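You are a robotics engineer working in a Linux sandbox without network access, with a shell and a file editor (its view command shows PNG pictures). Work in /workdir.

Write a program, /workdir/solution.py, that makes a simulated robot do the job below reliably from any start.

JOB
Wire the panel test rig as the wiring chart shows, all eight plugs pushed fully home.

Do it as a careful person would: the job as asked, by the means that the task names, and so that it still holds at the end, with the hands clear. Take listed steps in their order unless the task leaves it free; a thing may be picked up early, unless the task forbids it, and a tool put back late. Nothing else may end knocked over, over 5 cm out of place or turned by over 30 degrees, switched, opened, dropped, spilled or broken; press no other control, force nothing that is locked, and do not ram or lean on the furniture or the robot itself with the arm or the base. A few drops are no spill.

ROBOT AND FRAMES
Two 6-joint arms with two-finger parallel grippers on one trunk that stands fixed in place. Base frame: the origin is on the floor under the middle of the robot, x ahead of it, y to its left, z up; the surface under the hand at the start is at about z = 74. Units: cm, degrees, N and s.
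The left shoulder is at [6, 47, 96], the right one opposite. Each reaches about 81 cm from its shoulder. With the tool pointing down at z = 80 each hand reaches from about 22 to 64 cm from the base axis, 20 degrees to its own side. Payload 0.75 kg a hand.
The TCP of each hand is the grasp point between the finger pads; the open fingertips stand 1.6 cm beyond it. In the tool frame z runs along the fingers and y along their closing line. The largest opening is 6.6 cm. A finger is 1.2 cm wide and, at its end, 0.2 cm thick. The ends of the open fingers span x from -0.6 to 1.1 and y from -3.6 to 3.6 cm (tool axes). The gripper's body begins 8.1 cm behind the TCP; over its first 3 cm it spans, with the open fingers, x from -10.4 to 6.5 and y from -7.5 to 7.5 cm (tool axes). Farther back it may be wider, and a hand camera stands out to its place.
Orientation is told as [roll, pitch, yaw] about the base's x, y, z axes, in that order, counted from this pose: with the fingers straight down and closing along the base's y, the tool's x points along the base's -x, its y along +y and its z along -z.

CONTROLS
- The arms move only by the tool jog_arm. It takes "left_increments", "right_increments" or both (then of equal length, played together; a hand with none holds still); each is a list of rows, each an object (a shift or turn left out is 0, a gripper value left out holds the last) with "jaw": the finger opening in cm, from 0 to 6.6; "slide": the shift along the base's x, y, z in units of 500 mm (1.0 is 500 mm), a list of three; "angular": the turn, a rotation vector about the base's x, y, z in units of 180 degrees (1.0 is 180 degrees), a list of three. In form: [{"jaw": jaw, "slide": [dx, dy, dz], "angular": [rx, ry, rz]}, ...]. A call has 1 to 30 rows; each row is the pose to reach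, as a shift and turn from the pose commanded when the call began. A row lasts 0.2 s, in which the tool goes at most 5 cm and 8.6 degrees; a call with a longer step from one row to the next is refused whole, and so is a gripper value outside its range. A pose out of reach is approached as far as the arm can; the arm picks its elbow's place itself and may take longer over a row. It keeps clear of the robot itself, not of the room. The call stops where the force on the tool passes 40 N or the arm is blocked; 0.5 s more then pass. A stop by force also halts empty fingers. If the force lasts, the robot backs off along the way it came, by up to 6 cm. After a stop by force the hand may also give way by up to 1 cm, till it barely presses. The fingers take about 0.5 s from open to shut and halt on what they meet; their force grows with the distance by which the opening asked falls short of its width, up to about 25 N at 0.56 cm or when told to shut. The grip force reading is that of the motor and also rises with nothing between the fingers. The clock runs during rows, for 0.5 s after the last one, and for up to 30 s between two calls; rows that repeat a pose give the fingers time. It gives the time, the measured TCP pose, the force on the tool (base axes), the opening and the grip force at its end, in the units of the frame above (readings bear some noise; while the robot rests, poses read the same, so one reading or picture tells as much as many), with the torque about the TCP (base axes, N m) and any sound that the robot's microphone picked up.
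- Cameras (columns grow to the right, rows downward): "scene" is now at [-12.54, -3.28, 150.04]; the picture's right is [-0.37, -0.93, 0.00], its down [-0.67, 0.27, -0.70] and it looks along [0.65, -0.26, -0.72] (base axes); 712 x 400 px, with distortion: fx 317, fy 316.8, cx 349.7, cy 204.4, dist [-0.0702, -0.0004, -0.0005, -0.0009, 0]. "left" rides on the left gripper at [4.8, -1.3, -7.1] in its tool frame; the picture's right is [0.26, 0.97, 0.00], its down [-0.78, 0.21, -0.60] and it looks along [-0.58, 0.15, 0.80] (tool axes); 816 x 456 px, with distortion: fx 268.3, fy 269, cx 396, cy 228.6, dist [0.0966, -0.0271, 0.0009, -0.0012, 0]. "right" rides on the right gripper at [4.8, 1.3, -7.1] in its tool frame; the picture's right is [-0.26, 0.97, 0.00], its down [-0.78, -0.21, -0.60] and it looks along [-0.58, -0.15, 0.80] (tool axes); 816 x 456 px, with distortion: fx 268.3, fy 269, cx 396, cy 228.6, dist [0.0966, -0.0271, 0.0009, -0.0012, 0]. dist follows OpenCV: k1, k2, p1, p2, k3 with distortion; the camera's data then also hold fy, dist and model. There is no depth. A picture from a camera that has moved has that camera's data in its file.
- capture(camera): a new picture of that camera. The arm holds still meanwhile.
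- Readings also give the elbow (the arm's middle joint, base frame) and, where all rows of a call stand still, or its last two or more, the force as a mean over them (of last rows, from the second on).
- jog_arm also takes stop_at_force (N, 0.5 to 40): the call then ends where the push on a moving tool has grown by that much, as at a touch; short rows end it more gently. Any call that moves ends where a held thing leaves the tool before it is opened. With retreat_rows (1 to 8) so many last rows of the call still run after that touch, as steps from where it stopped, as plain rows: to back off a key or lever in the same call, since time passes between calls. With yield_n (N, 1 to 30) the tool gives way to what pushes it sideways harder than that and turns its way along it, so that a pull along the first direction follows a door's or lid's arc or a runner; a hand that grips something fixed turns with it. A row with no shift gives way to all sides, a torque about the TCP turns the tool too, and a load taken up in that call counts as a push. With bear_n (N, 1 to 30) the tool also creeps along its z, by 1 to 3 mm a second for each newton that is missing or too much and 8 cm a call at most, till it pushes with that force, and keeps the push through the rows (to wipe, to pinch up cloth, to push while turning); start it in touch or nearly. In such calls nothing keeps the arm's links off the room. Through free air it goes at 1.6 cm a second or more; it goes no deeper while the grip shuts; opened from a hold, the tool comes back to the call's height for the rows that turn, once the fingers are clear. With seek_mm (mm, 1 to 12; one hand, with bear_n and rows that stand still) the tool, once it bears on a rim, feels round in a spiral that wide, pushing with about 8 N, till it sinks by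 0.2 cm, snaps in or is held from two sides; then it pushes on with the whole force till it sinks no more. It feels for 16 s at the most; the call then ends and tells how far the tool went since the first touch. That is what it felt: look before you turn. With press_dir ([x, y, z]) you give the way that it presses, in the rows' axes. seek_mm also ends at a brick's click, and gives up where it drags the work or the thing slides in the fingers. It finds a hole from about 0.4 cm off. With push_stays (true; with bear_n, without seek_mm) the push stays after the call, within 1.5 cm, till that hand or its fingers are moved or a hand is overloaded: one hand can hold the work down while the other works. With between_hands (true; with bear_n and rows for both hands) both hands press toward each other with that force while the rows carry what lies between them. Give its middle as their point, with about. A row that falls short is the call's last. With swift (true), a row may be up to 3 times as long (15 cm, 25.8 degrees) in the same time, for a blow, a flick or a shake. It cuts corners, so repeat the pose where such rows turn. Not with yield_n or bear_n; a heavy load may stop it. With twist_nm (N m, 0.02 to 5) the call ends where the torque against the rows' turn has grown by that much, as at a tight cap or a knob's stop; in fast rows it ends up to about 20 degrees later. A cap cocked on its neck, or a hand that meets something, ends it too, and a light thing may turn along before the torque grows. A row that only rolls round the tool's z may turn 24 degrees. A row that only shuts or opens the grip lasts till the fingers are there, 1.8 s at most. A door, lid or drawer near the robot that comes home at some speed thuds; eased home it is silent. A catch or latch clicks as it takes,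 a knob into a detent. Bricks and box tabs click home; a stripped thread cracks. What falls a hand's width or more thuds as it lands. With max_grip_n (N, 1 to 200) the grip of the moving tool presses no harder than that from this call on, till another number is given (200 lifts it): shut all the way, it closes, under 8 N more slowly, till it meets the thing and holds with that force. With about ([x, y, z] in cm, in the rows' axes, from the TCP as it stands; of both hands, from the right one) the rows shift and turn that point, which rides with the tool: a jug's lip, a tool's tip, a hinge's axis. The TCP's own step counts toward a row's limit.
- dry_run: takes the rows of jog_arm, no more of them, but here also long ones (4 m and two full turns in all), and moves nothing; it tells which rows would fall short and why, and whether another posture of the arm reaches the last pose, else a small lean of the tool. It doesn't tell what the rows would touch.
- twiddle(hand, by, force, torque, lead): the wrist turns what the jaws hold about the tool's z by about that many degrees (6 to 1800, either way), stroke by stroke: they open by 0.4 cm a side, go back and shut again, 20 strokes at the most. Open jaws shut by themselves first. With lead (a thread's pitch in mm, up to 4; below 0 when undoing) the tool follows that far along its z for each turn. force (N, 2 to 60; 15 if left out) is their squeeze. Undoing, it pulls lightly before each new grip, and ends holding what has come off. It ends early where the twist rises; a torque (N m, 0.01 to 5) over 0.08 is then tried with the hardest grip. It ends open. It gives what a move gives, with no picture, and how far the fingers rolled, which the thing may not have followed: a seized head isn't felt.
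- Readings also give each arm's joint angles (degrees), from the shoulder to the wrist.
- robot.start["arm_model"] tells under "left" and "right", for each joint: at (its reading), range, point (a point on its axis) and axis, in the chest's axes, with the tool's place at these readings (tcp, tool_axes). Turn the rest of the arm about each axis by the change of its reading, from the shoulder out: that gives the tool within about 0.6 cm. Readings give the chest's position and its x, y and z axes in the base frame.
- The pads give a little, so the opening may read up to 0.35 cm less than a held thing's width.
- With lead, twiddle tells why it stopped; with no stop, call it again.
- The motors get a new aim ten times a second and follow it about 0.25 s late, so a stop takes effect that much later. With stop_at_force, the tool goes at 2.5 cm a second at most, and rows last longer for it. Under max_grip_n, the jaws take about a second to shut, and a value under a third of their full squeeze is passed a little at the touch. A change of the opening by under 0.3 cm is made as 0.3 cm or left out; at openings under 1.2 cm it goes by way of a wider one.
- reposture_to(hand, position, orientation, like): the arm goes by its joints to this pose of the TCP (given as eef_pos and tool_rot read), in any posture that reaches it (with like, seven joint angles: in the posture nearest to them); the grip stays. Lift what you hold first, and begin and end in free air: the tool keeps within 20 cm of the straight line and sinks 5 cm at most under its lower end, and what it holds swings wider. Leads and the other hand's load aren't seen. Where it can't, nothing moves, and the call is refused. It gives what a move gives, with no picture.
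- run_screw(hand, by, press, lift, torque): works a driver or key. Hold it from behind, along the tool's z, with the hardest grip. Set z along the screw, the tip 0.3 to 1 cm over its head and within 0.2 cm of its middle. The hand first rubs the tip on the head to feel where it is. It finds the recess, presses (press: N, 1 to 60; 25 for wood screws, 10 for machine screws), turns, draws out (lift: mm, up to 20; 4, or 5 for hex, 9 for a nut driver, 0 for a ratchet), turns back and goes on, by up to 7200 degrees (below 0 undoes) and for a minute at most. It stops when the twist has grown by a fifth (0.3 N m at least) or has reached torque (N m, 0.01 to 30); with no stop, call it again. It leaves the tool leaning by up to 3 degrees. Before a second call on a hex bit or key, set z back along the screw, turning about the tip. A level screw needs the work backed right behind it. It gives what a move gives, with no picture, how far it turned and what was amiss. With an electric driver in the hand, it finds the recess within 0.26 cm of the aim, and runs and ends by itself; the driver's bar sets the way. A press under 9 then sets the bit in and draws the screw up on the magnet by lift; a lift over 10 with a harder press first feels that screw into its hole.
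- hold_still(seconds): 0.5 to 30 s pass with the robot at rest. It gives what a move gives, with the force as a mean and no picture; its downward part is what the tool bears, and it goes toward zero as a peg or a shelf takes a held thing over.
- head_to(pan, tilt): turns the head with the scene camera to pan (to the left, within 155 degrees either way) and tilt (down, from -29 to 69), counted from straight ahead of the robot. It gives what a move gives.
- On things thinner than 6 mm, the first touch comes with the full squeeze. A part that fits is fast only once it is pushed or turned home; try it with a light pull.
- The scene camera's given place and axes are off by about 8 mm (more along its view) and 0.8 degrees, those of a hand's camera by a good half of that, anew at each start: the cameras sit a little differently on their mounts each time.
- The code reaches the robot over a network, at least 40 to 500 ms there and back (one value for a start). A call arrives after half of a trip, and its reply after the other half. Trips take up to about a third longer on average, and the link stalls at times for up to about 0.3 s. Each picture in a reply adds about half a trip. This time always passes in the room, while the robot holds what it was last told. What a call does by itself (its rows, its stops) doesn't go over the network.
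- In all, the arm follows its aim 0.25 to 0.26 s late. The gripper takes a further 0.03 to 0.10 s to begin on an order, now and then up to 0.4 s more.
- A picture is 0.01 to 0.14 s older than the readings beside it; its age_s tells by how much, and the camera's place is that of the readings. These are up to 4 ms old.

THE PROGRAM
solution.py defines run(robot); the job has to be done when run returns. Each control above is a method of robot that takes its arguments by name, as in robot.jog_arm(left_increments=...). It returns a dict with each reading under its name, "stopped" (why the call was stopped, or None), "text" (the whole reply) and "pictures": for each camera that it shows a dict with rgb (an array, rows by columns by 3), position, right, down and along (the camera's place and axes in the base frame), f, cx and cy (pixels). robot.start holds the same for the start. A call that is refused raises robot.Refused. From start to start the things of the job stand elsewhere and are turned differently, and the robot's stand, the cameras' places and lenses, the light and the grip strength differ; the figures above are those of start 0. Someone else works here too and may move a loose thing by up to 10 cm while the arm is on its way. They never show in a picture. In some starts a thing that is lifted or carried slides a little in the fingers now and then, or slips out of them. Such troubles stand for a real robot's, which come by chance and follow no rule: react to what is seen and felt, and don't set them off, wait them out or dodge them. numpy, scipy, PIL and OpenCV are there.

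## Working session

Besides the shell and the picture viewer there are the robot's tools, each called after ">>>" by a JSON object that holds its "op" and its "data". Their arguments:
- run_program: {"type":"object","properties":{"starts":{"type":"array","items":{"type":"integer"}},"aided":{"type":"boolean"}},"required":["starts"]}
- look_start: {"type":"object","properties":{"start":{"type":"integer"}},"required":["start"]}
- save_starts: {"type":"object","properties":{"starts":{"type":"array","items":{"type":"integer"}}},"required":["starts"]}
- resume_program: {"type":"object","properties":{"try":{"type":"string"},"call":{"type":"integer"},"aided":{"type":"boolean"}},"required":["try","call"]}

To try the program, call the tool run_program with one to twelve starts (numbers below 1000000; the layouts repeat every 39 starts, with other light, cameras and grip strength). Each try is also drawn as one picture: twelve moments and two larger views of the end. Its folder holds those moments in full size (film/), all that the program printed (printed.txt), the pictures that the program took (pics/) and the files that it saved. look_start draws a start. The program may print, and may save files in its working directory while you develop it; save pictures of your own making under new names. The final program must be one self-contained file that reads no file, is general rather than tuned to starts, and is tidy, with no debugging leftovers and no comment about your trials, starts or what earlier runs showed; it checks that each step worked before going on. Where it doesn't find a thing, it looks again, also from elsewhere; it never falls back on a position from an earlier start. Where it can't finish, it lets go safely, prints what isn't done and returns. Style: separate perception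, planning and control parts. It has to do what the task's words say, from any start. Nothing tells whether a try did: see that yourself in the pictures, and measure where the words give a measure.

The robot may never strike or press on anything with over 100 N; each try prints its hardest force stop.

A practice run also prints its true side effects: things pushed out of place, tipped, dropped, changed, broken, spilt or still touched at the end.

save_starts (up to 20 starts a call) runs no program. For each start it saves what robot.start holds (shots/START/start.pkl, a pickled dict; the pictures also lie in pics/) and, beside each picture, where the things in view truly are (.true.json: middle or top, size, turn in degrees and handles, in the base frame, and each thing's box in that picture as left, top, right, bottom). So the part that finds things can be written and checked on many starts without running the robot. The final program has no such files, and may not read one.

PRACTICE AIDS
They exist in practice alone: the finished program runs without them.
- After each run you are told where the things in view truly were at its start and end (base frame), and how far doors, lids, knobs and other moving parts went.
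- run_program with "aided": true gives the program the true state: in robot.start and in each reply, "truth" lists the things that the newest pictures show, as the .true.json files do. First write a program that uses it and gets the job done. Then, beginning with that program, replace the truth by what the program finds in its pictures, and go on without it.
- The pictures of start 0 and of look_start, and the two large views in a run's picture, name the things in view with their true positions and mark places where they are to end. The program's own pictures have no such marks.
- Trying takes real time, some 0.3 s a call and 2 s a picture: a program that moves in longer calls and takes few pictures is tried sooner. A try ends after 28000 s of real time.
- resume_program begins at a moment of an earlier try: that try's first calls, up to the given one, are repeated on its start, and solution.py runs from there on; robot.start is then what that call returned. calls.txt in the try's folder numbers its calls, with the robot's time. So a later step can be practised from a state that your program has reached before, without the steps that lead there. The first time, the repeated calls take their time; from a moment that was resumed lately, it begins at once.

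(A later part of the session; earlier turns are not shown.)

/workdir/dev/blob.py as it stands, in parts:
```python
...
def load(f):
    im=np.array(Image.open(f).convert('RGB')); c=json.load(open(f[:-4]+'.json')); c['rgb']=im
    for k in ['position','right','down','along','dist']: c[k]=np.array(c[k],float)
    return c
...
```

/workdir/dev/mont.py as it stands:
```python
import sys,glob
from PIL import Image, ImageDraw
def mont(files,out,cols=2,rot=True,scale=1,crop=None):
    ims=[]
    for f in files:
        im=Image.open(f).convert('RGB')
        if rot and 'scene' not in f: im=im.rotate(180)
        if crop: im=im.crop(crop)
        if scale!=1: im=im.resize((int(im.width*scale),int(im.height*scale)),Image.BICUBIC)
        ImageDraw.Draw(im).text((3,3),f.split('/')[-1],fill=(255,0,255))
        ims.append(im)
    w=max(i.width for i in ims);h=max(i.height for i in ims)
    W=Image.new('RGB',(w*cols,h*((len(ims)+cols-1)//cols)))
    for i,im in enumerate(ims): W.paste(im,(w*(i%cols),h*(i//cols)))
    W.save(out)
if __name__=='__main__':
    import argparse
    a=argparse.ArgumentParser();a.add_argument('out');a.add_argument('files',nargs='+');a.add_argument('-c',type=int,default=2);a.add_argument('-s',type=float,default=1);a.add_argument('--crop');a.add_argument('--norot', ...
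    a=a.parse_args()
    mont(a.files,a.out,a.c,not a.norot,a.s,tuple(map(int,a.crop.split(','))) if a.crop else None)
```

```bash
cd /workdir; cat dev/mktpl.py; python3 -c "
import pickle,numpy as np,cv2
v,T,TM=pickle.load(open('dev/m1.pkl','rb')); print(T.shape,T.min(),T.max())
im=(255-np.clip(T,0,1)*255).astype(np.uint8); im=cv2.resize(im,None,fx=2,fy=2,interpolation=cv2.INTER_CUBIC)
cv2.imwrite('view/a.png',np.vstack([im[:,:1600],im[:,1600:]]))
"; python3 dev/mont.py view/b.png -c 2 runs/007_start37/pics/099_left.png runs/007_start37/pics/104_left.png runs/007_start37/pics/047_right.png runs/007_start37/pics/054_right.png
```

```text
from mosaic import *
import base64
Vs,T,TM=pickle.load(open('dev/m1.pkl','rb'))
U=cv2.resize(T,None,fx=2,fy=2,interpolation=cv2.INTER_CUBIC)   # pixel (i,j): y=32-(j-0.5)*.02
Y=32-(np.arange(U.shape[1])-.5)*.02; Z=8-(np.arange(U.shape[0])-.5)*.02
keep=np.zeros(U.shape,bool)
for a,b in [(29.6,22.9),(19,13.8),(10,-10.2),(-16.4,-27.8)]:
    keep|=((Y<a)&(Y>b))[None]&((Z>2.2)&(Z<6.97))[:,None]
keep&=~(((Y<-16)[None])&(Z>6.6)[:,None])
B=((U>0.40)&keep).astype(np.uint8)*255
ok,png=cv2.imencode('.png',B,[cv2.IMWRITE_PNG_BILEVEL,1,cv2.IMWRITE_PNG_COMPRESSION,9])
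open('dev/tpl.py','w').write('TPL=%r\n'%base64.b64encode(png.tobytes()).decode()); print(len(png))
cv2.imwrite('view/a.png',B[:,:1600]); 
(200, 1600) -0.05981071 1.0150958
```

View /workdir/view/a.png

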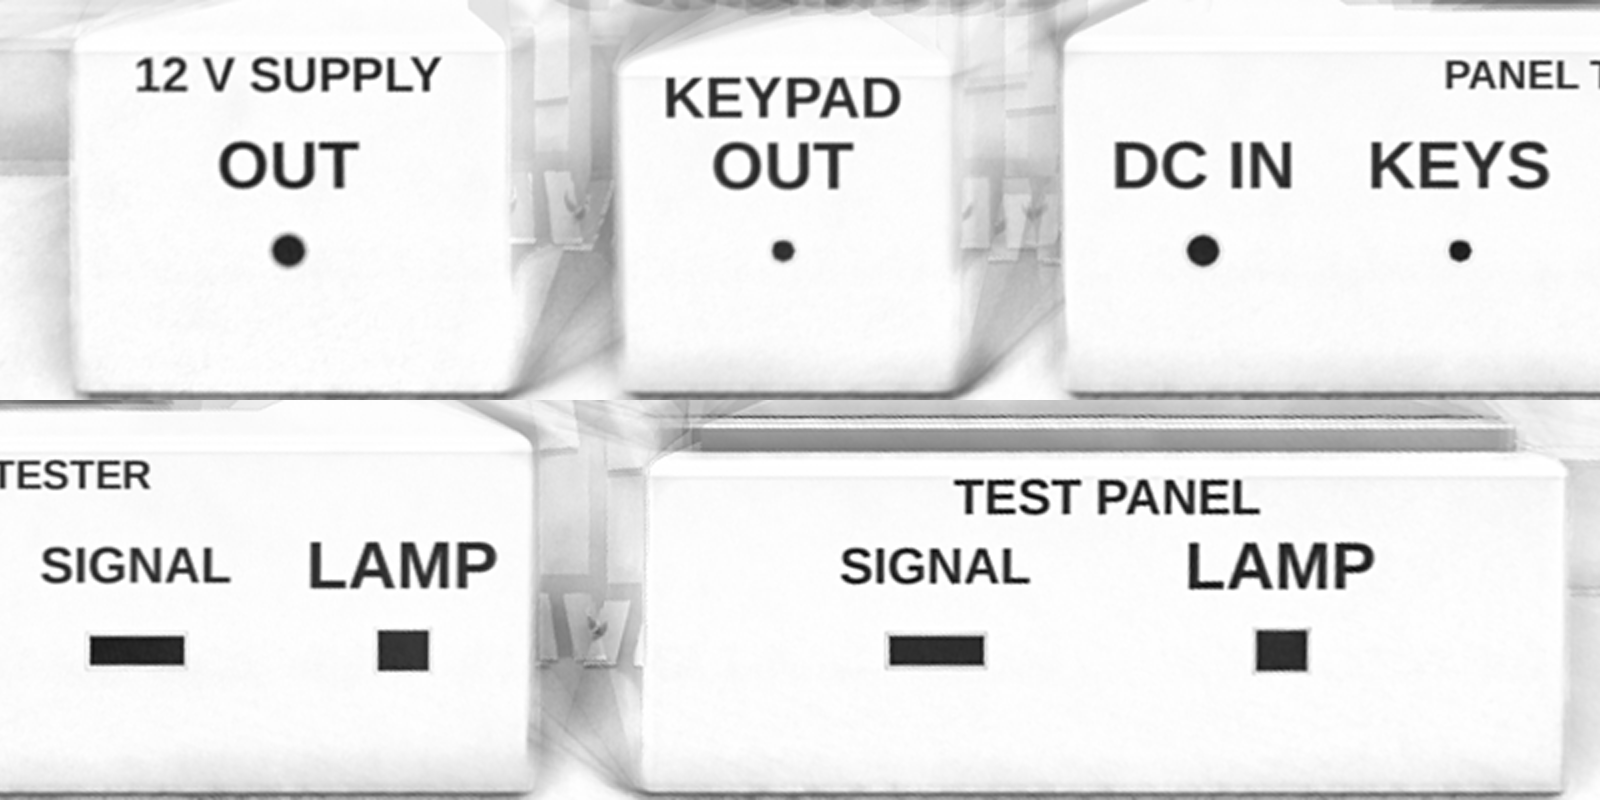

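View /workdir/view/b.png

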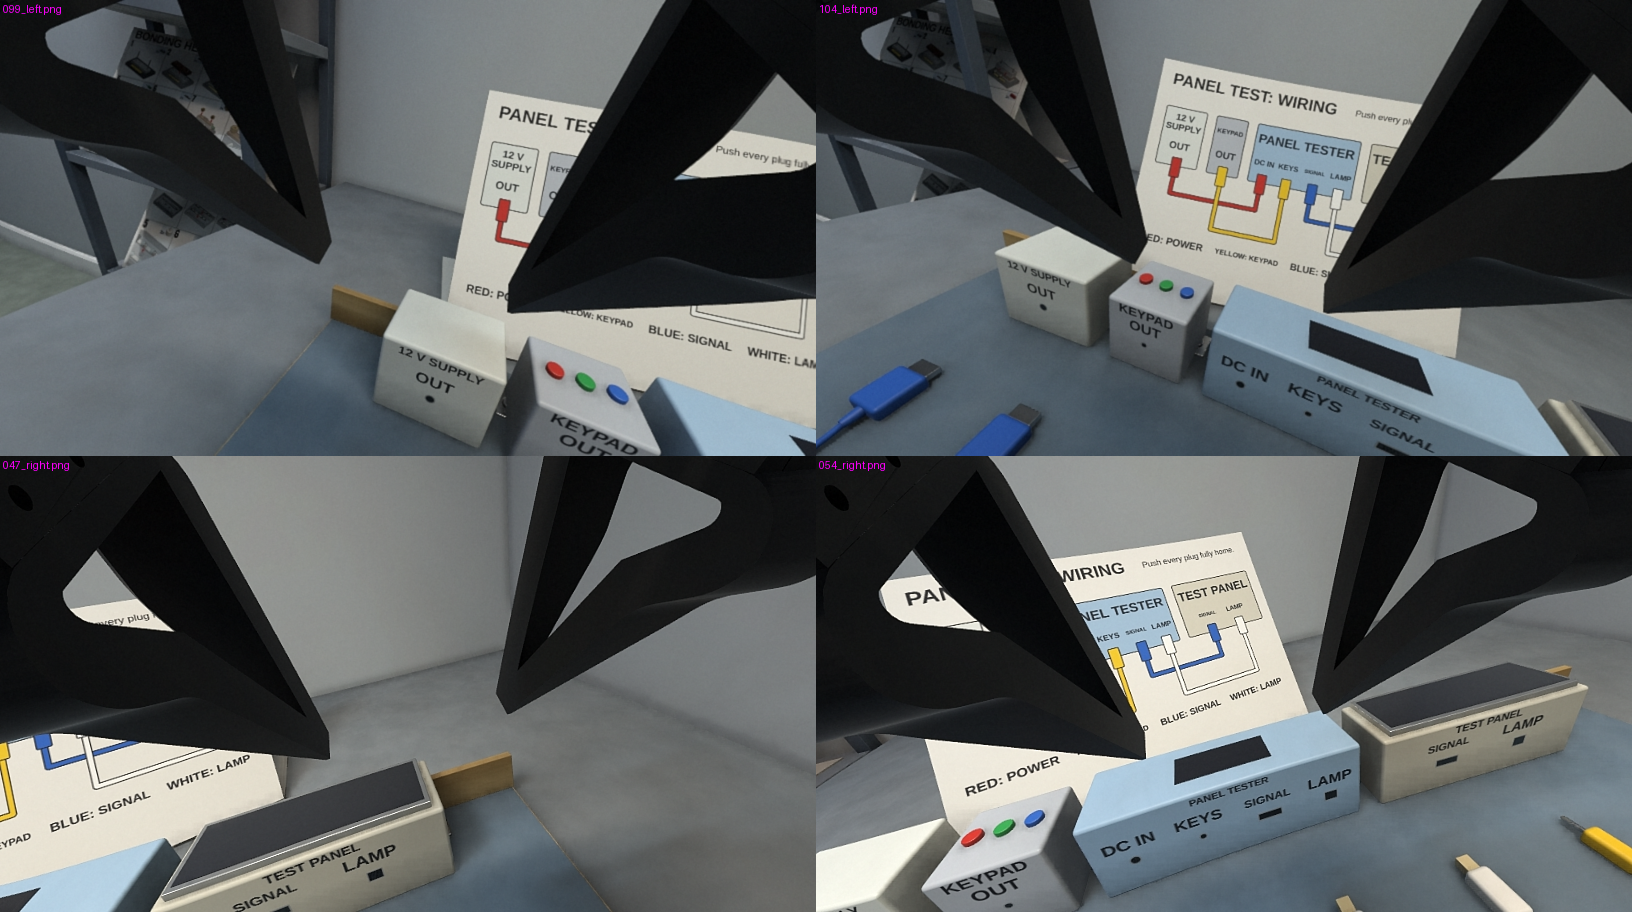

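```bash
cd /workdir; cat > dev/mkfont.py <<'E'
import pickle,numpy as np,cv2
from scipy.optimize import least_squares
np.set_printoptions(suppress=True,precision=3,linewidth=200)
v,T,TM=pickle.load(open('dev/m1.pkl','rb')); T=T.astype(np.float32)
S=1.01226
def sample(y,z):   # true rig coords
    yt=(y-.945)/S; zt=(z-3.2)/S+3
    return cv2.remap(T,((32-yt)/.04).astype(np.float32),((8-zt)/.04).astype(np.float32),cv2.INTER_CUBIC)
def pix(u,v,half): return (32-((u+1600*half)-.5)*.02)*S+.945,3.2+(5-(v-.5)*.02)*S
ADV=dict(A=722,C=722,D=722,E=667,G=778,I=278,K=722,L=611,M=833,N=722,O=778,P=667,R=722,S=667,T=611,U=722,V=667,Y=667); ADV.update({'1':556,'2':556,' ':278})
ADV={k:a/688*50 for k,a in ADV.items()}
KERN={'PA':-74/688*50,'LY':-92/688*50,'L ':-18/688*50,' T':0}
L=[('12 V SUPPLY',135,441,57,92,0),('OUT',219,359,142,188,0),('KEYPAD',665,902,77,118,0),('OUT',713,854,143,189,0),('DC IN',1114,1293,142,188,0),('KEYS',1370,1550,142,188,0),
('PANEL TESTER',1445,1751,61,90,0),('SIGNAL',41,231,148,184,1),('LAMP',309,497,142,188,1),('TEST PANEL',954,1260,80,115,1),('SIGNAL',840,1030,149,184,1),('LAMP',1187,1375,143,189,1)]
P=[]
for t,a,b,top,bot,h in L:
    y0,z1=pix(a,top,h); y1,z0=pix(b,bot,h); P.append([(y0+y1)/2,z0,(z1-z0)/50,(z1-z0)/50])
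P=np.array(P)
def starts(t):
    x=np.r_[0,np.cumsum([ADV[c]+KERN.get(t[i:i+2],0) for i,c in enumerate(t)])]; return x[:-1]-x[-1]/2
for p,l in zip(P,L):
    t=l[0]; w=-2*starts(t)[0]; p[2]=(l[2]-l[1])*.02*S/(w-5)
K=4; gx,gz=np.meshgrid(np.arange(-6*K,68*K)/K,np.arange(56*K,-6*K,-1)/K)
def patch(p,x0): return sample(p[0]-(x0+gx)*p[2],p[1]+gz*p[3])
def glyphs(P,off=None):
    G={}
    for li,(p,l) in enumerate(zip(P,L)):
        for i,(c,x0) in enumerate(zip(l[0],starts(l[0]))):
            if c!=' ': G.setdefault(c,[]).append((patch(p,x0+(off[li][i] if off else 0)),p[3]**4))
    return {c:sum(a*w for a,w in g)/sum(w for a,w in g) for c,g in G.items()}
for it in range(8):
    G=glyphs(P)
    for li,l in enumerate(L):
        f=lambda p: np.concatenate([((patch(p,x0)-G[c])*((gx>2)&(gx<ADV[c]-2)))[::2,::2].ravel() for c,x0 in zip(l[0],starts(l[0])) if c!=' '])
        for _ in range(2):
            r=f(P[li]); h=np.array([.01,.01,.0001,.0002]); J=np.stack([(f(P[li]+d)-f(P[li]-d))/2 for d in np.diag(h)],1); P[li]-=h*np.linalg.lstsq(J,r,rcond=None)[0]
for p,l in zip(P,L):
    o=[]
    for c,x0 in zip(l[0],starts(l[0])):
        if c==' ': continue
        ds=np.arange(-4,4.1,.25); o.append(ds[np.argmin([(((patch(p,x0+d)-G[c])*((gx>2)&(gx<ADV[c]-2)))**2).sum() for d in ds])])
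    print(l[0],p*[1,1,50,50],o)
pickle.dump((P,L,G,ADV,KERN),open('dev/font.pkl','wb'))
ims=[(255-np.clip(G[c],0,1)*255).astype(np.uint8) for c in sorted(G)]
cv2.imwrite('view/a.png',np.vstack([np.hstack(ims[i:i+5]) for i in range(0,20,5)]))
for y in [27.5,17.5,9,3.8,-1.8,-7.2,-18,-25]:
    Y,Z=np.meshgrid(y+np.arange(-1.3,1.3,.01),3.2+np.arange(-.8,.8,.01)); a=sample(Y,Z); m=a>.45
    print(y,round(Y[m].mean(),3),round(Z[m].mean(),3),m.any(0).sum()*.01,m.any(1).sum()*.01)
E
python3 dev/mkfont.py
```

```text
12 V SUPPLY [27.509  6.415  0.69   0.689] [np.float64(0.0), np.float64(0.0), np.float64(0.0), np.float64(0.0), np.float64(0.0), np.float64(0.5), np.float64(-0.25), np.float64(0.0), np.float64(0.0)]
OUT [27.503  4.458  0.948  0.936] [np.float64(0.0), np.float64(0.0), np.float64(0.0)]
KEYPAD [17.494  5.887  0.817  0.814] [np.float64(0.0), np.float64(0.0), np.float64(-0.25), np.float64(0.25), np.float64(0.0), np.float64(0.0)]
OUT [17.492  4.444  0.949  0.935] [np.float64(0.0), np.float64(0.0), np.float64(0.0)]
DC IN [8.978 4.455 0.941 0.941] [np.float64(0.0), np.float64(0.0), np.float64(0.0), np.float64(0.0)]
KEYS [3.795 4.454 0.941 0.938] [np.float64(0.0), np.float64(0.0), np.float64(0.0), np.float64(0.0)]
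PANEL TESTER [0.999 6.47  0.571 0.579] [np.float64(0.25), np.float64(0.0), np.float64(-0.25), np.float64(0.25), np.float64(0.5), np.float64(-0.25), np.float64(0.25), np.float64(-0.75), np.float64(0.0), np.float64(0.5), np.float64(0.0)]
SIGNAL [-1.798  4.568  0.707  0.716] [np.float64(0.0), np.float64(0.0), np.float64(0.0), np.float64(0.0), np.float64(0.0), np.float64(0.25)]
LAMP [-7.2    4.447  0.943  0.947] [np.float64(0.0), np.float64(0.0), np.float64(0.0), np.float64(0.0)]
TEST PANEL [-21.473   5.953   0.697   0.707] [np.float64(0.25), np.float64(-0.25), np.float64(0.25), np.float64(0.25), np.float64(-0.25), np.float64(-0.25), np.float64(0.25), np.float64(0.25), np.float64(-0.25)]
SIGNAL [-17.983   4.549   0.706   0.721] [np.float64(0.0), np.float64(0.0), np.float64(0.0), np.float64(-0.25), np.float64(0.0), np.float64(0.0)]
LAMP [-24.977   4.429   0.942   0.95 ] [np.float64(0.0), np.float64(0.0), np.float64(0.0), np.float64(0.0)]
27.5 27.514 3.205 0.68 0.66
17.5 17.501 3.202 0.44 0.42
9 8.999 3.205 0.65 0.64
3.8 3.796 3.201 0.45 0.43
-1.8 -1.81 3.206 1.9100000000000001 0.6
-7.2 -7.199 3.207 1.03 0.8200000000000001
-18 -18.0 3.206 1.93 0.6
-25 -24.983 3.206 1.04 0.84
```

View /workdir/view/a.png

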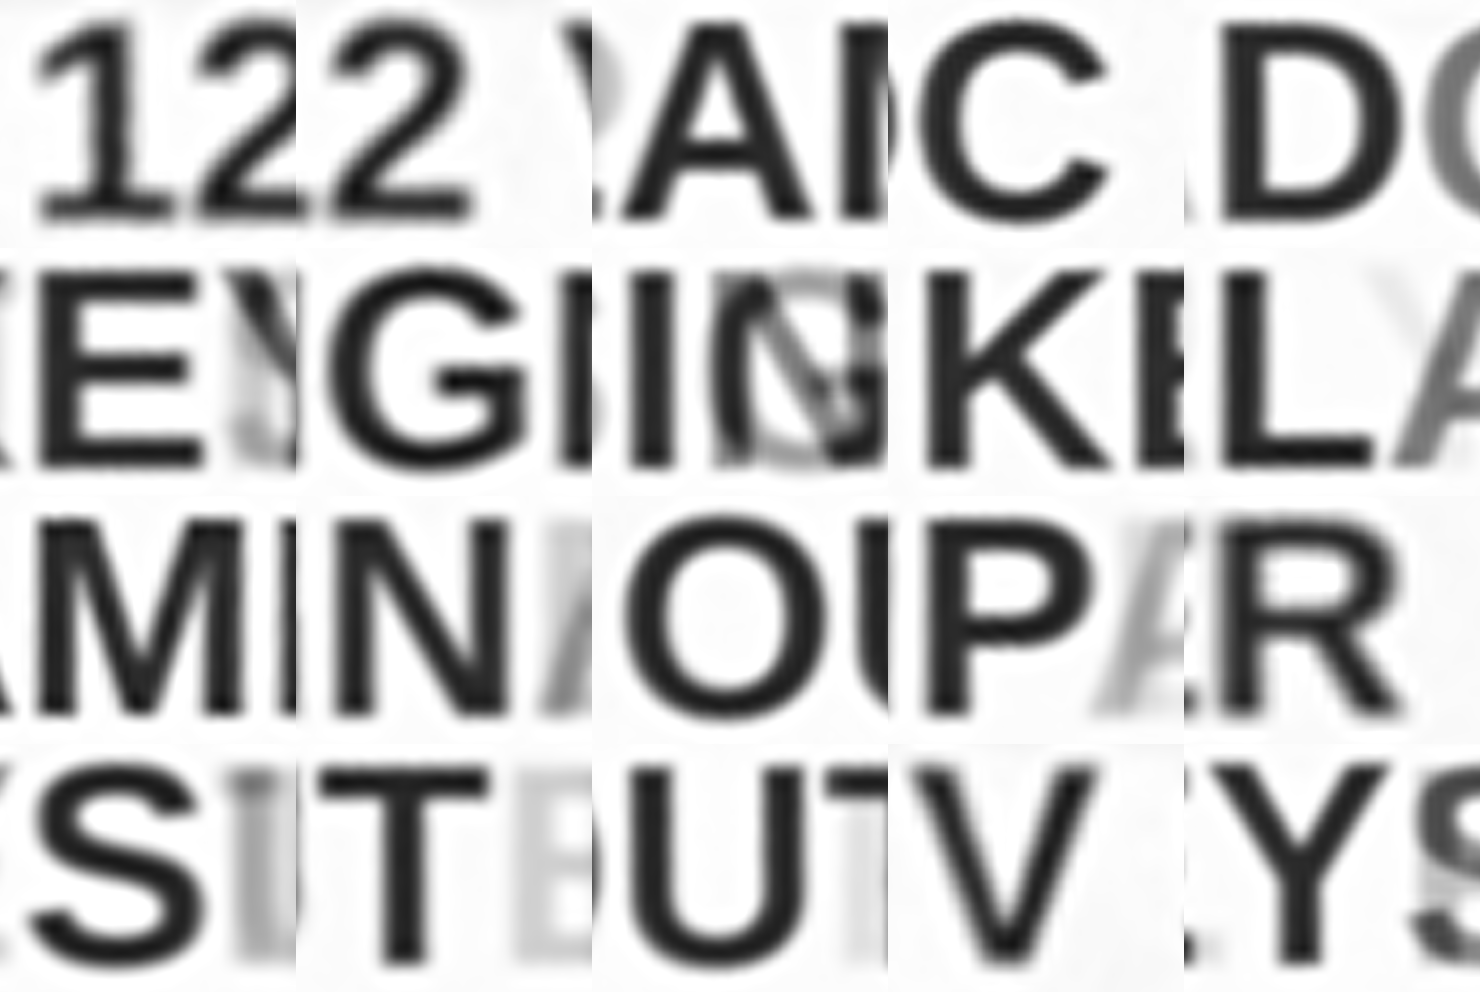

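```bash
cd /workdir; cat > dev/mkfont2.py <<'E'
import pickle,numpy as np,cv2
P,L,G,ADV,KERN=pickle.load(open('dev/font.pkl','rb')); K=4
ims=[]
for c in sorted(G):
    g=cv2.resize(G[c],None,fx=2,fy=2,interpolation=cv2.INTER_CUBIC); n,l,st,ce=cv2.connectedComponentsWithStats((g>.43).astype(np.uint8))
    i=min([i for i in range(1,n) if st[i,4]>3000],key=lambda i:abs(ce[i,0]/8-6-ADV[c]/2)); m=(l==i).astype(np.uint8)
    cs=cv2.findContours(m,cv2.RETR_CCOMP,cv2.CHAIN_APPROX_NONE)[0]; out=[]
    for k in cs:
        k=k[:,0].astype(float); k=np.c_[(k[:,0]-.5)/8-6,56-(k[:,1]-.5)/8]
        curved=c in '2CDGOPRSU'
        a=cv2.approxPolyDP((k*100).astype(np.int32),95 if curved else 190,True)[:,0]/100
        # refit: line through each stretch, intersect neighbours
        idx=[np.argmin(np.linalg.norm(k-p,axis=1)) for p in a]; ln=[]
        for i0,i1 in zip(idx,idx[1:]+idx[:1]):
            s=k[np.arange(i0,i1 if i1>i0 else i1+len(k))%len(k)]; t=max(1,min(len(s)//6,14)); s=s[t:-t] if len(s)>4 else s
            mu=s.mean(0); nn=np.linalg.svd(s-mu)[2][1]; ln.append((nn,nn@mu))
        b=[]
        for j,p in enumerate(a):
            A=np.array([ln[j-1][0],ln[j][0],[.05,0],[0,.05]]); b.append(np.linalg.lstsq(A,np.r_[ln[j-1][1],ln[j][1],.05*p],rcond=None)[0])
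        out.append(np.round(b).astype(int))
    s=' | '.join(' '.join(f'{x},{y}' for x,y in o) for o in out)
    print(f'    "{c}": ({ADV[c]:.1f}, "{s}"),')
    im=cv2.cvtColor((255-np.clip(G[c],0,1)*155).astype(np.uint8),cv2.COLOR_GRAY2BGR)
    cv2.polylines(im,[np.c_[(o[:,0]+6)*4,(56-o[:,1])*4].astype(np.int32) for o in out],True,(0,0,255),1); ims.append(im)
cv2.imwrite('view/a.png',np.vstack([np.hstack(ims[i:i+5]) for i in range(0,20,5)]))
E
python3 dev/mkfont2.py
```

```text
    "1": (40.4, "17,50 7,44 1,35 17,41 17,12 14,8 6,8 4,2 37,1 37,7 26,9 26,50"),
    "2": (40.4, "10,50 5,45 4,41 5,38 10,37 16,43 21,43 26,41 27,36 23,30 6,14 3,7 3,3 6,2 36,1 37,6 35,9 18,8 15,10 17,14 29,24 33,29 36,38 34,46 25,51 16,51"),
    "A": (52.5, "19,50 1,1 11,1 15,14 35,14 39,1 49,1 31,50 | 25,43 32,24 31,21 18,21"),
    "C": (52.5, "21,51 11,48 5,40 2,28 3,15 8,7 15,2 26,0 34,1 42,5 47,10 49,14 41,16 34,9 27,8 20,9 15,14 12,21 12,33 17,40 24,43 33,43 41,35 47,37 48,39 44,45 38,49 31,51"),
    "D": (52.5, "4,50 4,1 29,1 40,6 45,13 48,21 48,32 44,41 39,46 30,50 | 15,43 23,43 30,41 34,38 37,33 38,26 37,18 34,13 28,9 16,8 14,10 14,40"),
    "E": (48.5, "4,50 4,1 45,1 44,9 16,9 14,11 14,22 42,22 40,30 14,30 14,43 42,43 44,50"),
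    "G": (56.5, "15,49 7,44 2,33 2,20 6,9 14,3 24,0 37,1 49,6 51,10 51,24 49,26 32,27 29,25 29,22 31,19 39,19 42,18 42,13 37,9 26,7 19,10 16,13 13,20 12,28 14,35 18,41 23,43 29,44 35,42 41,36 47,37 49,41 43,47 35,51 25,51"),
    "I": (20.2, "8,51 4,49 4,2 11,0 14,3 14,49"),
    "K": (52.5, "49,51 37,50 16,30 14,31 14,50 4,50 4,1 14,1 14,19 20,24 39,1 51,1 27,30"),
    "L": (44.4, "4,51 4,1 41,1 41,9 14,9 14,50"),
    "M": (60.5, "4,50 4,1 13,1 13,40 25,1 33,2 46,40 45,3 47,1 54,1 54,50 41,50 29,14 18,50"),
    "N": (52.5, "4,50 4,1 13,1 13,39 34,1 46,1 47,50 38,50 38,12 16,50"),
    "O": (56.5, "17,50 8,45 4,36 2,25 4,14 10,5 19,1 30,0 39,2 46,7 51,16 53,27 50,38 44,46 37,50 27,51 | 25,43 31,43 37,40 41,35 42,28 42,20 40,14 35,9 29,8 22,8 17,12 14,18 12,24 13,32 15,37 19,41"),
    "P": (48.5, "39,48 30,50 9,50 4,50 4,3 5,1 11,1 14,2 14,16 15,18 33,19 41,24 44,30 45,36 43,42 | 14,42 19,43 30,42 35,38 34,31 29,26 16,26 14,28"),
    "R": (52.5, "4,49 3,47 3,3 8,1 13,2 13,18 15,21 20,21 25,20 27,19 37,3 41,1 47,2 47,5 37,20 37,23 43,27 47,32 46,41 42,46 35,50 9,50 | 13,40 16,43 31,43 36,39 36,33 32,28 15,28 13,31"),
    "S": (48.5, "14,50 8,48 4,43 4,36 5,30 11,25 31,20 34,17 35,13 32,9 25,8 16,9 10,15 2,13 2,10 7,4 14,1 26,0 35,2 40,5 44,10 45,16 42,23 36,28 16,32 13,38 15,42 20,44 28,43 34,38 42,39 42,43 38,48 32,51 21,51"),
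    "T": (44.4, "0,50 -1,43 16,43 16,1 26,1 26,41 28,43 42,42 42,50"),
    "U": (52.5, "46,50 39,50 37,49 37,16 33,9 26,8 18,9 14,15 14,49 11,50 4,50 4,15 6,9 10,4 18,1 29,0 37,2 44,7 47,16 47,48"),
    "V": (48.5, "2,51 1,48 18,2 29,1 47,51 36,50 23,9 10,49"),
    "Y": (48.5, "45,51 35,51 23,29 11,51 0,51 18,22 18,1 28,1 28,21"),
```

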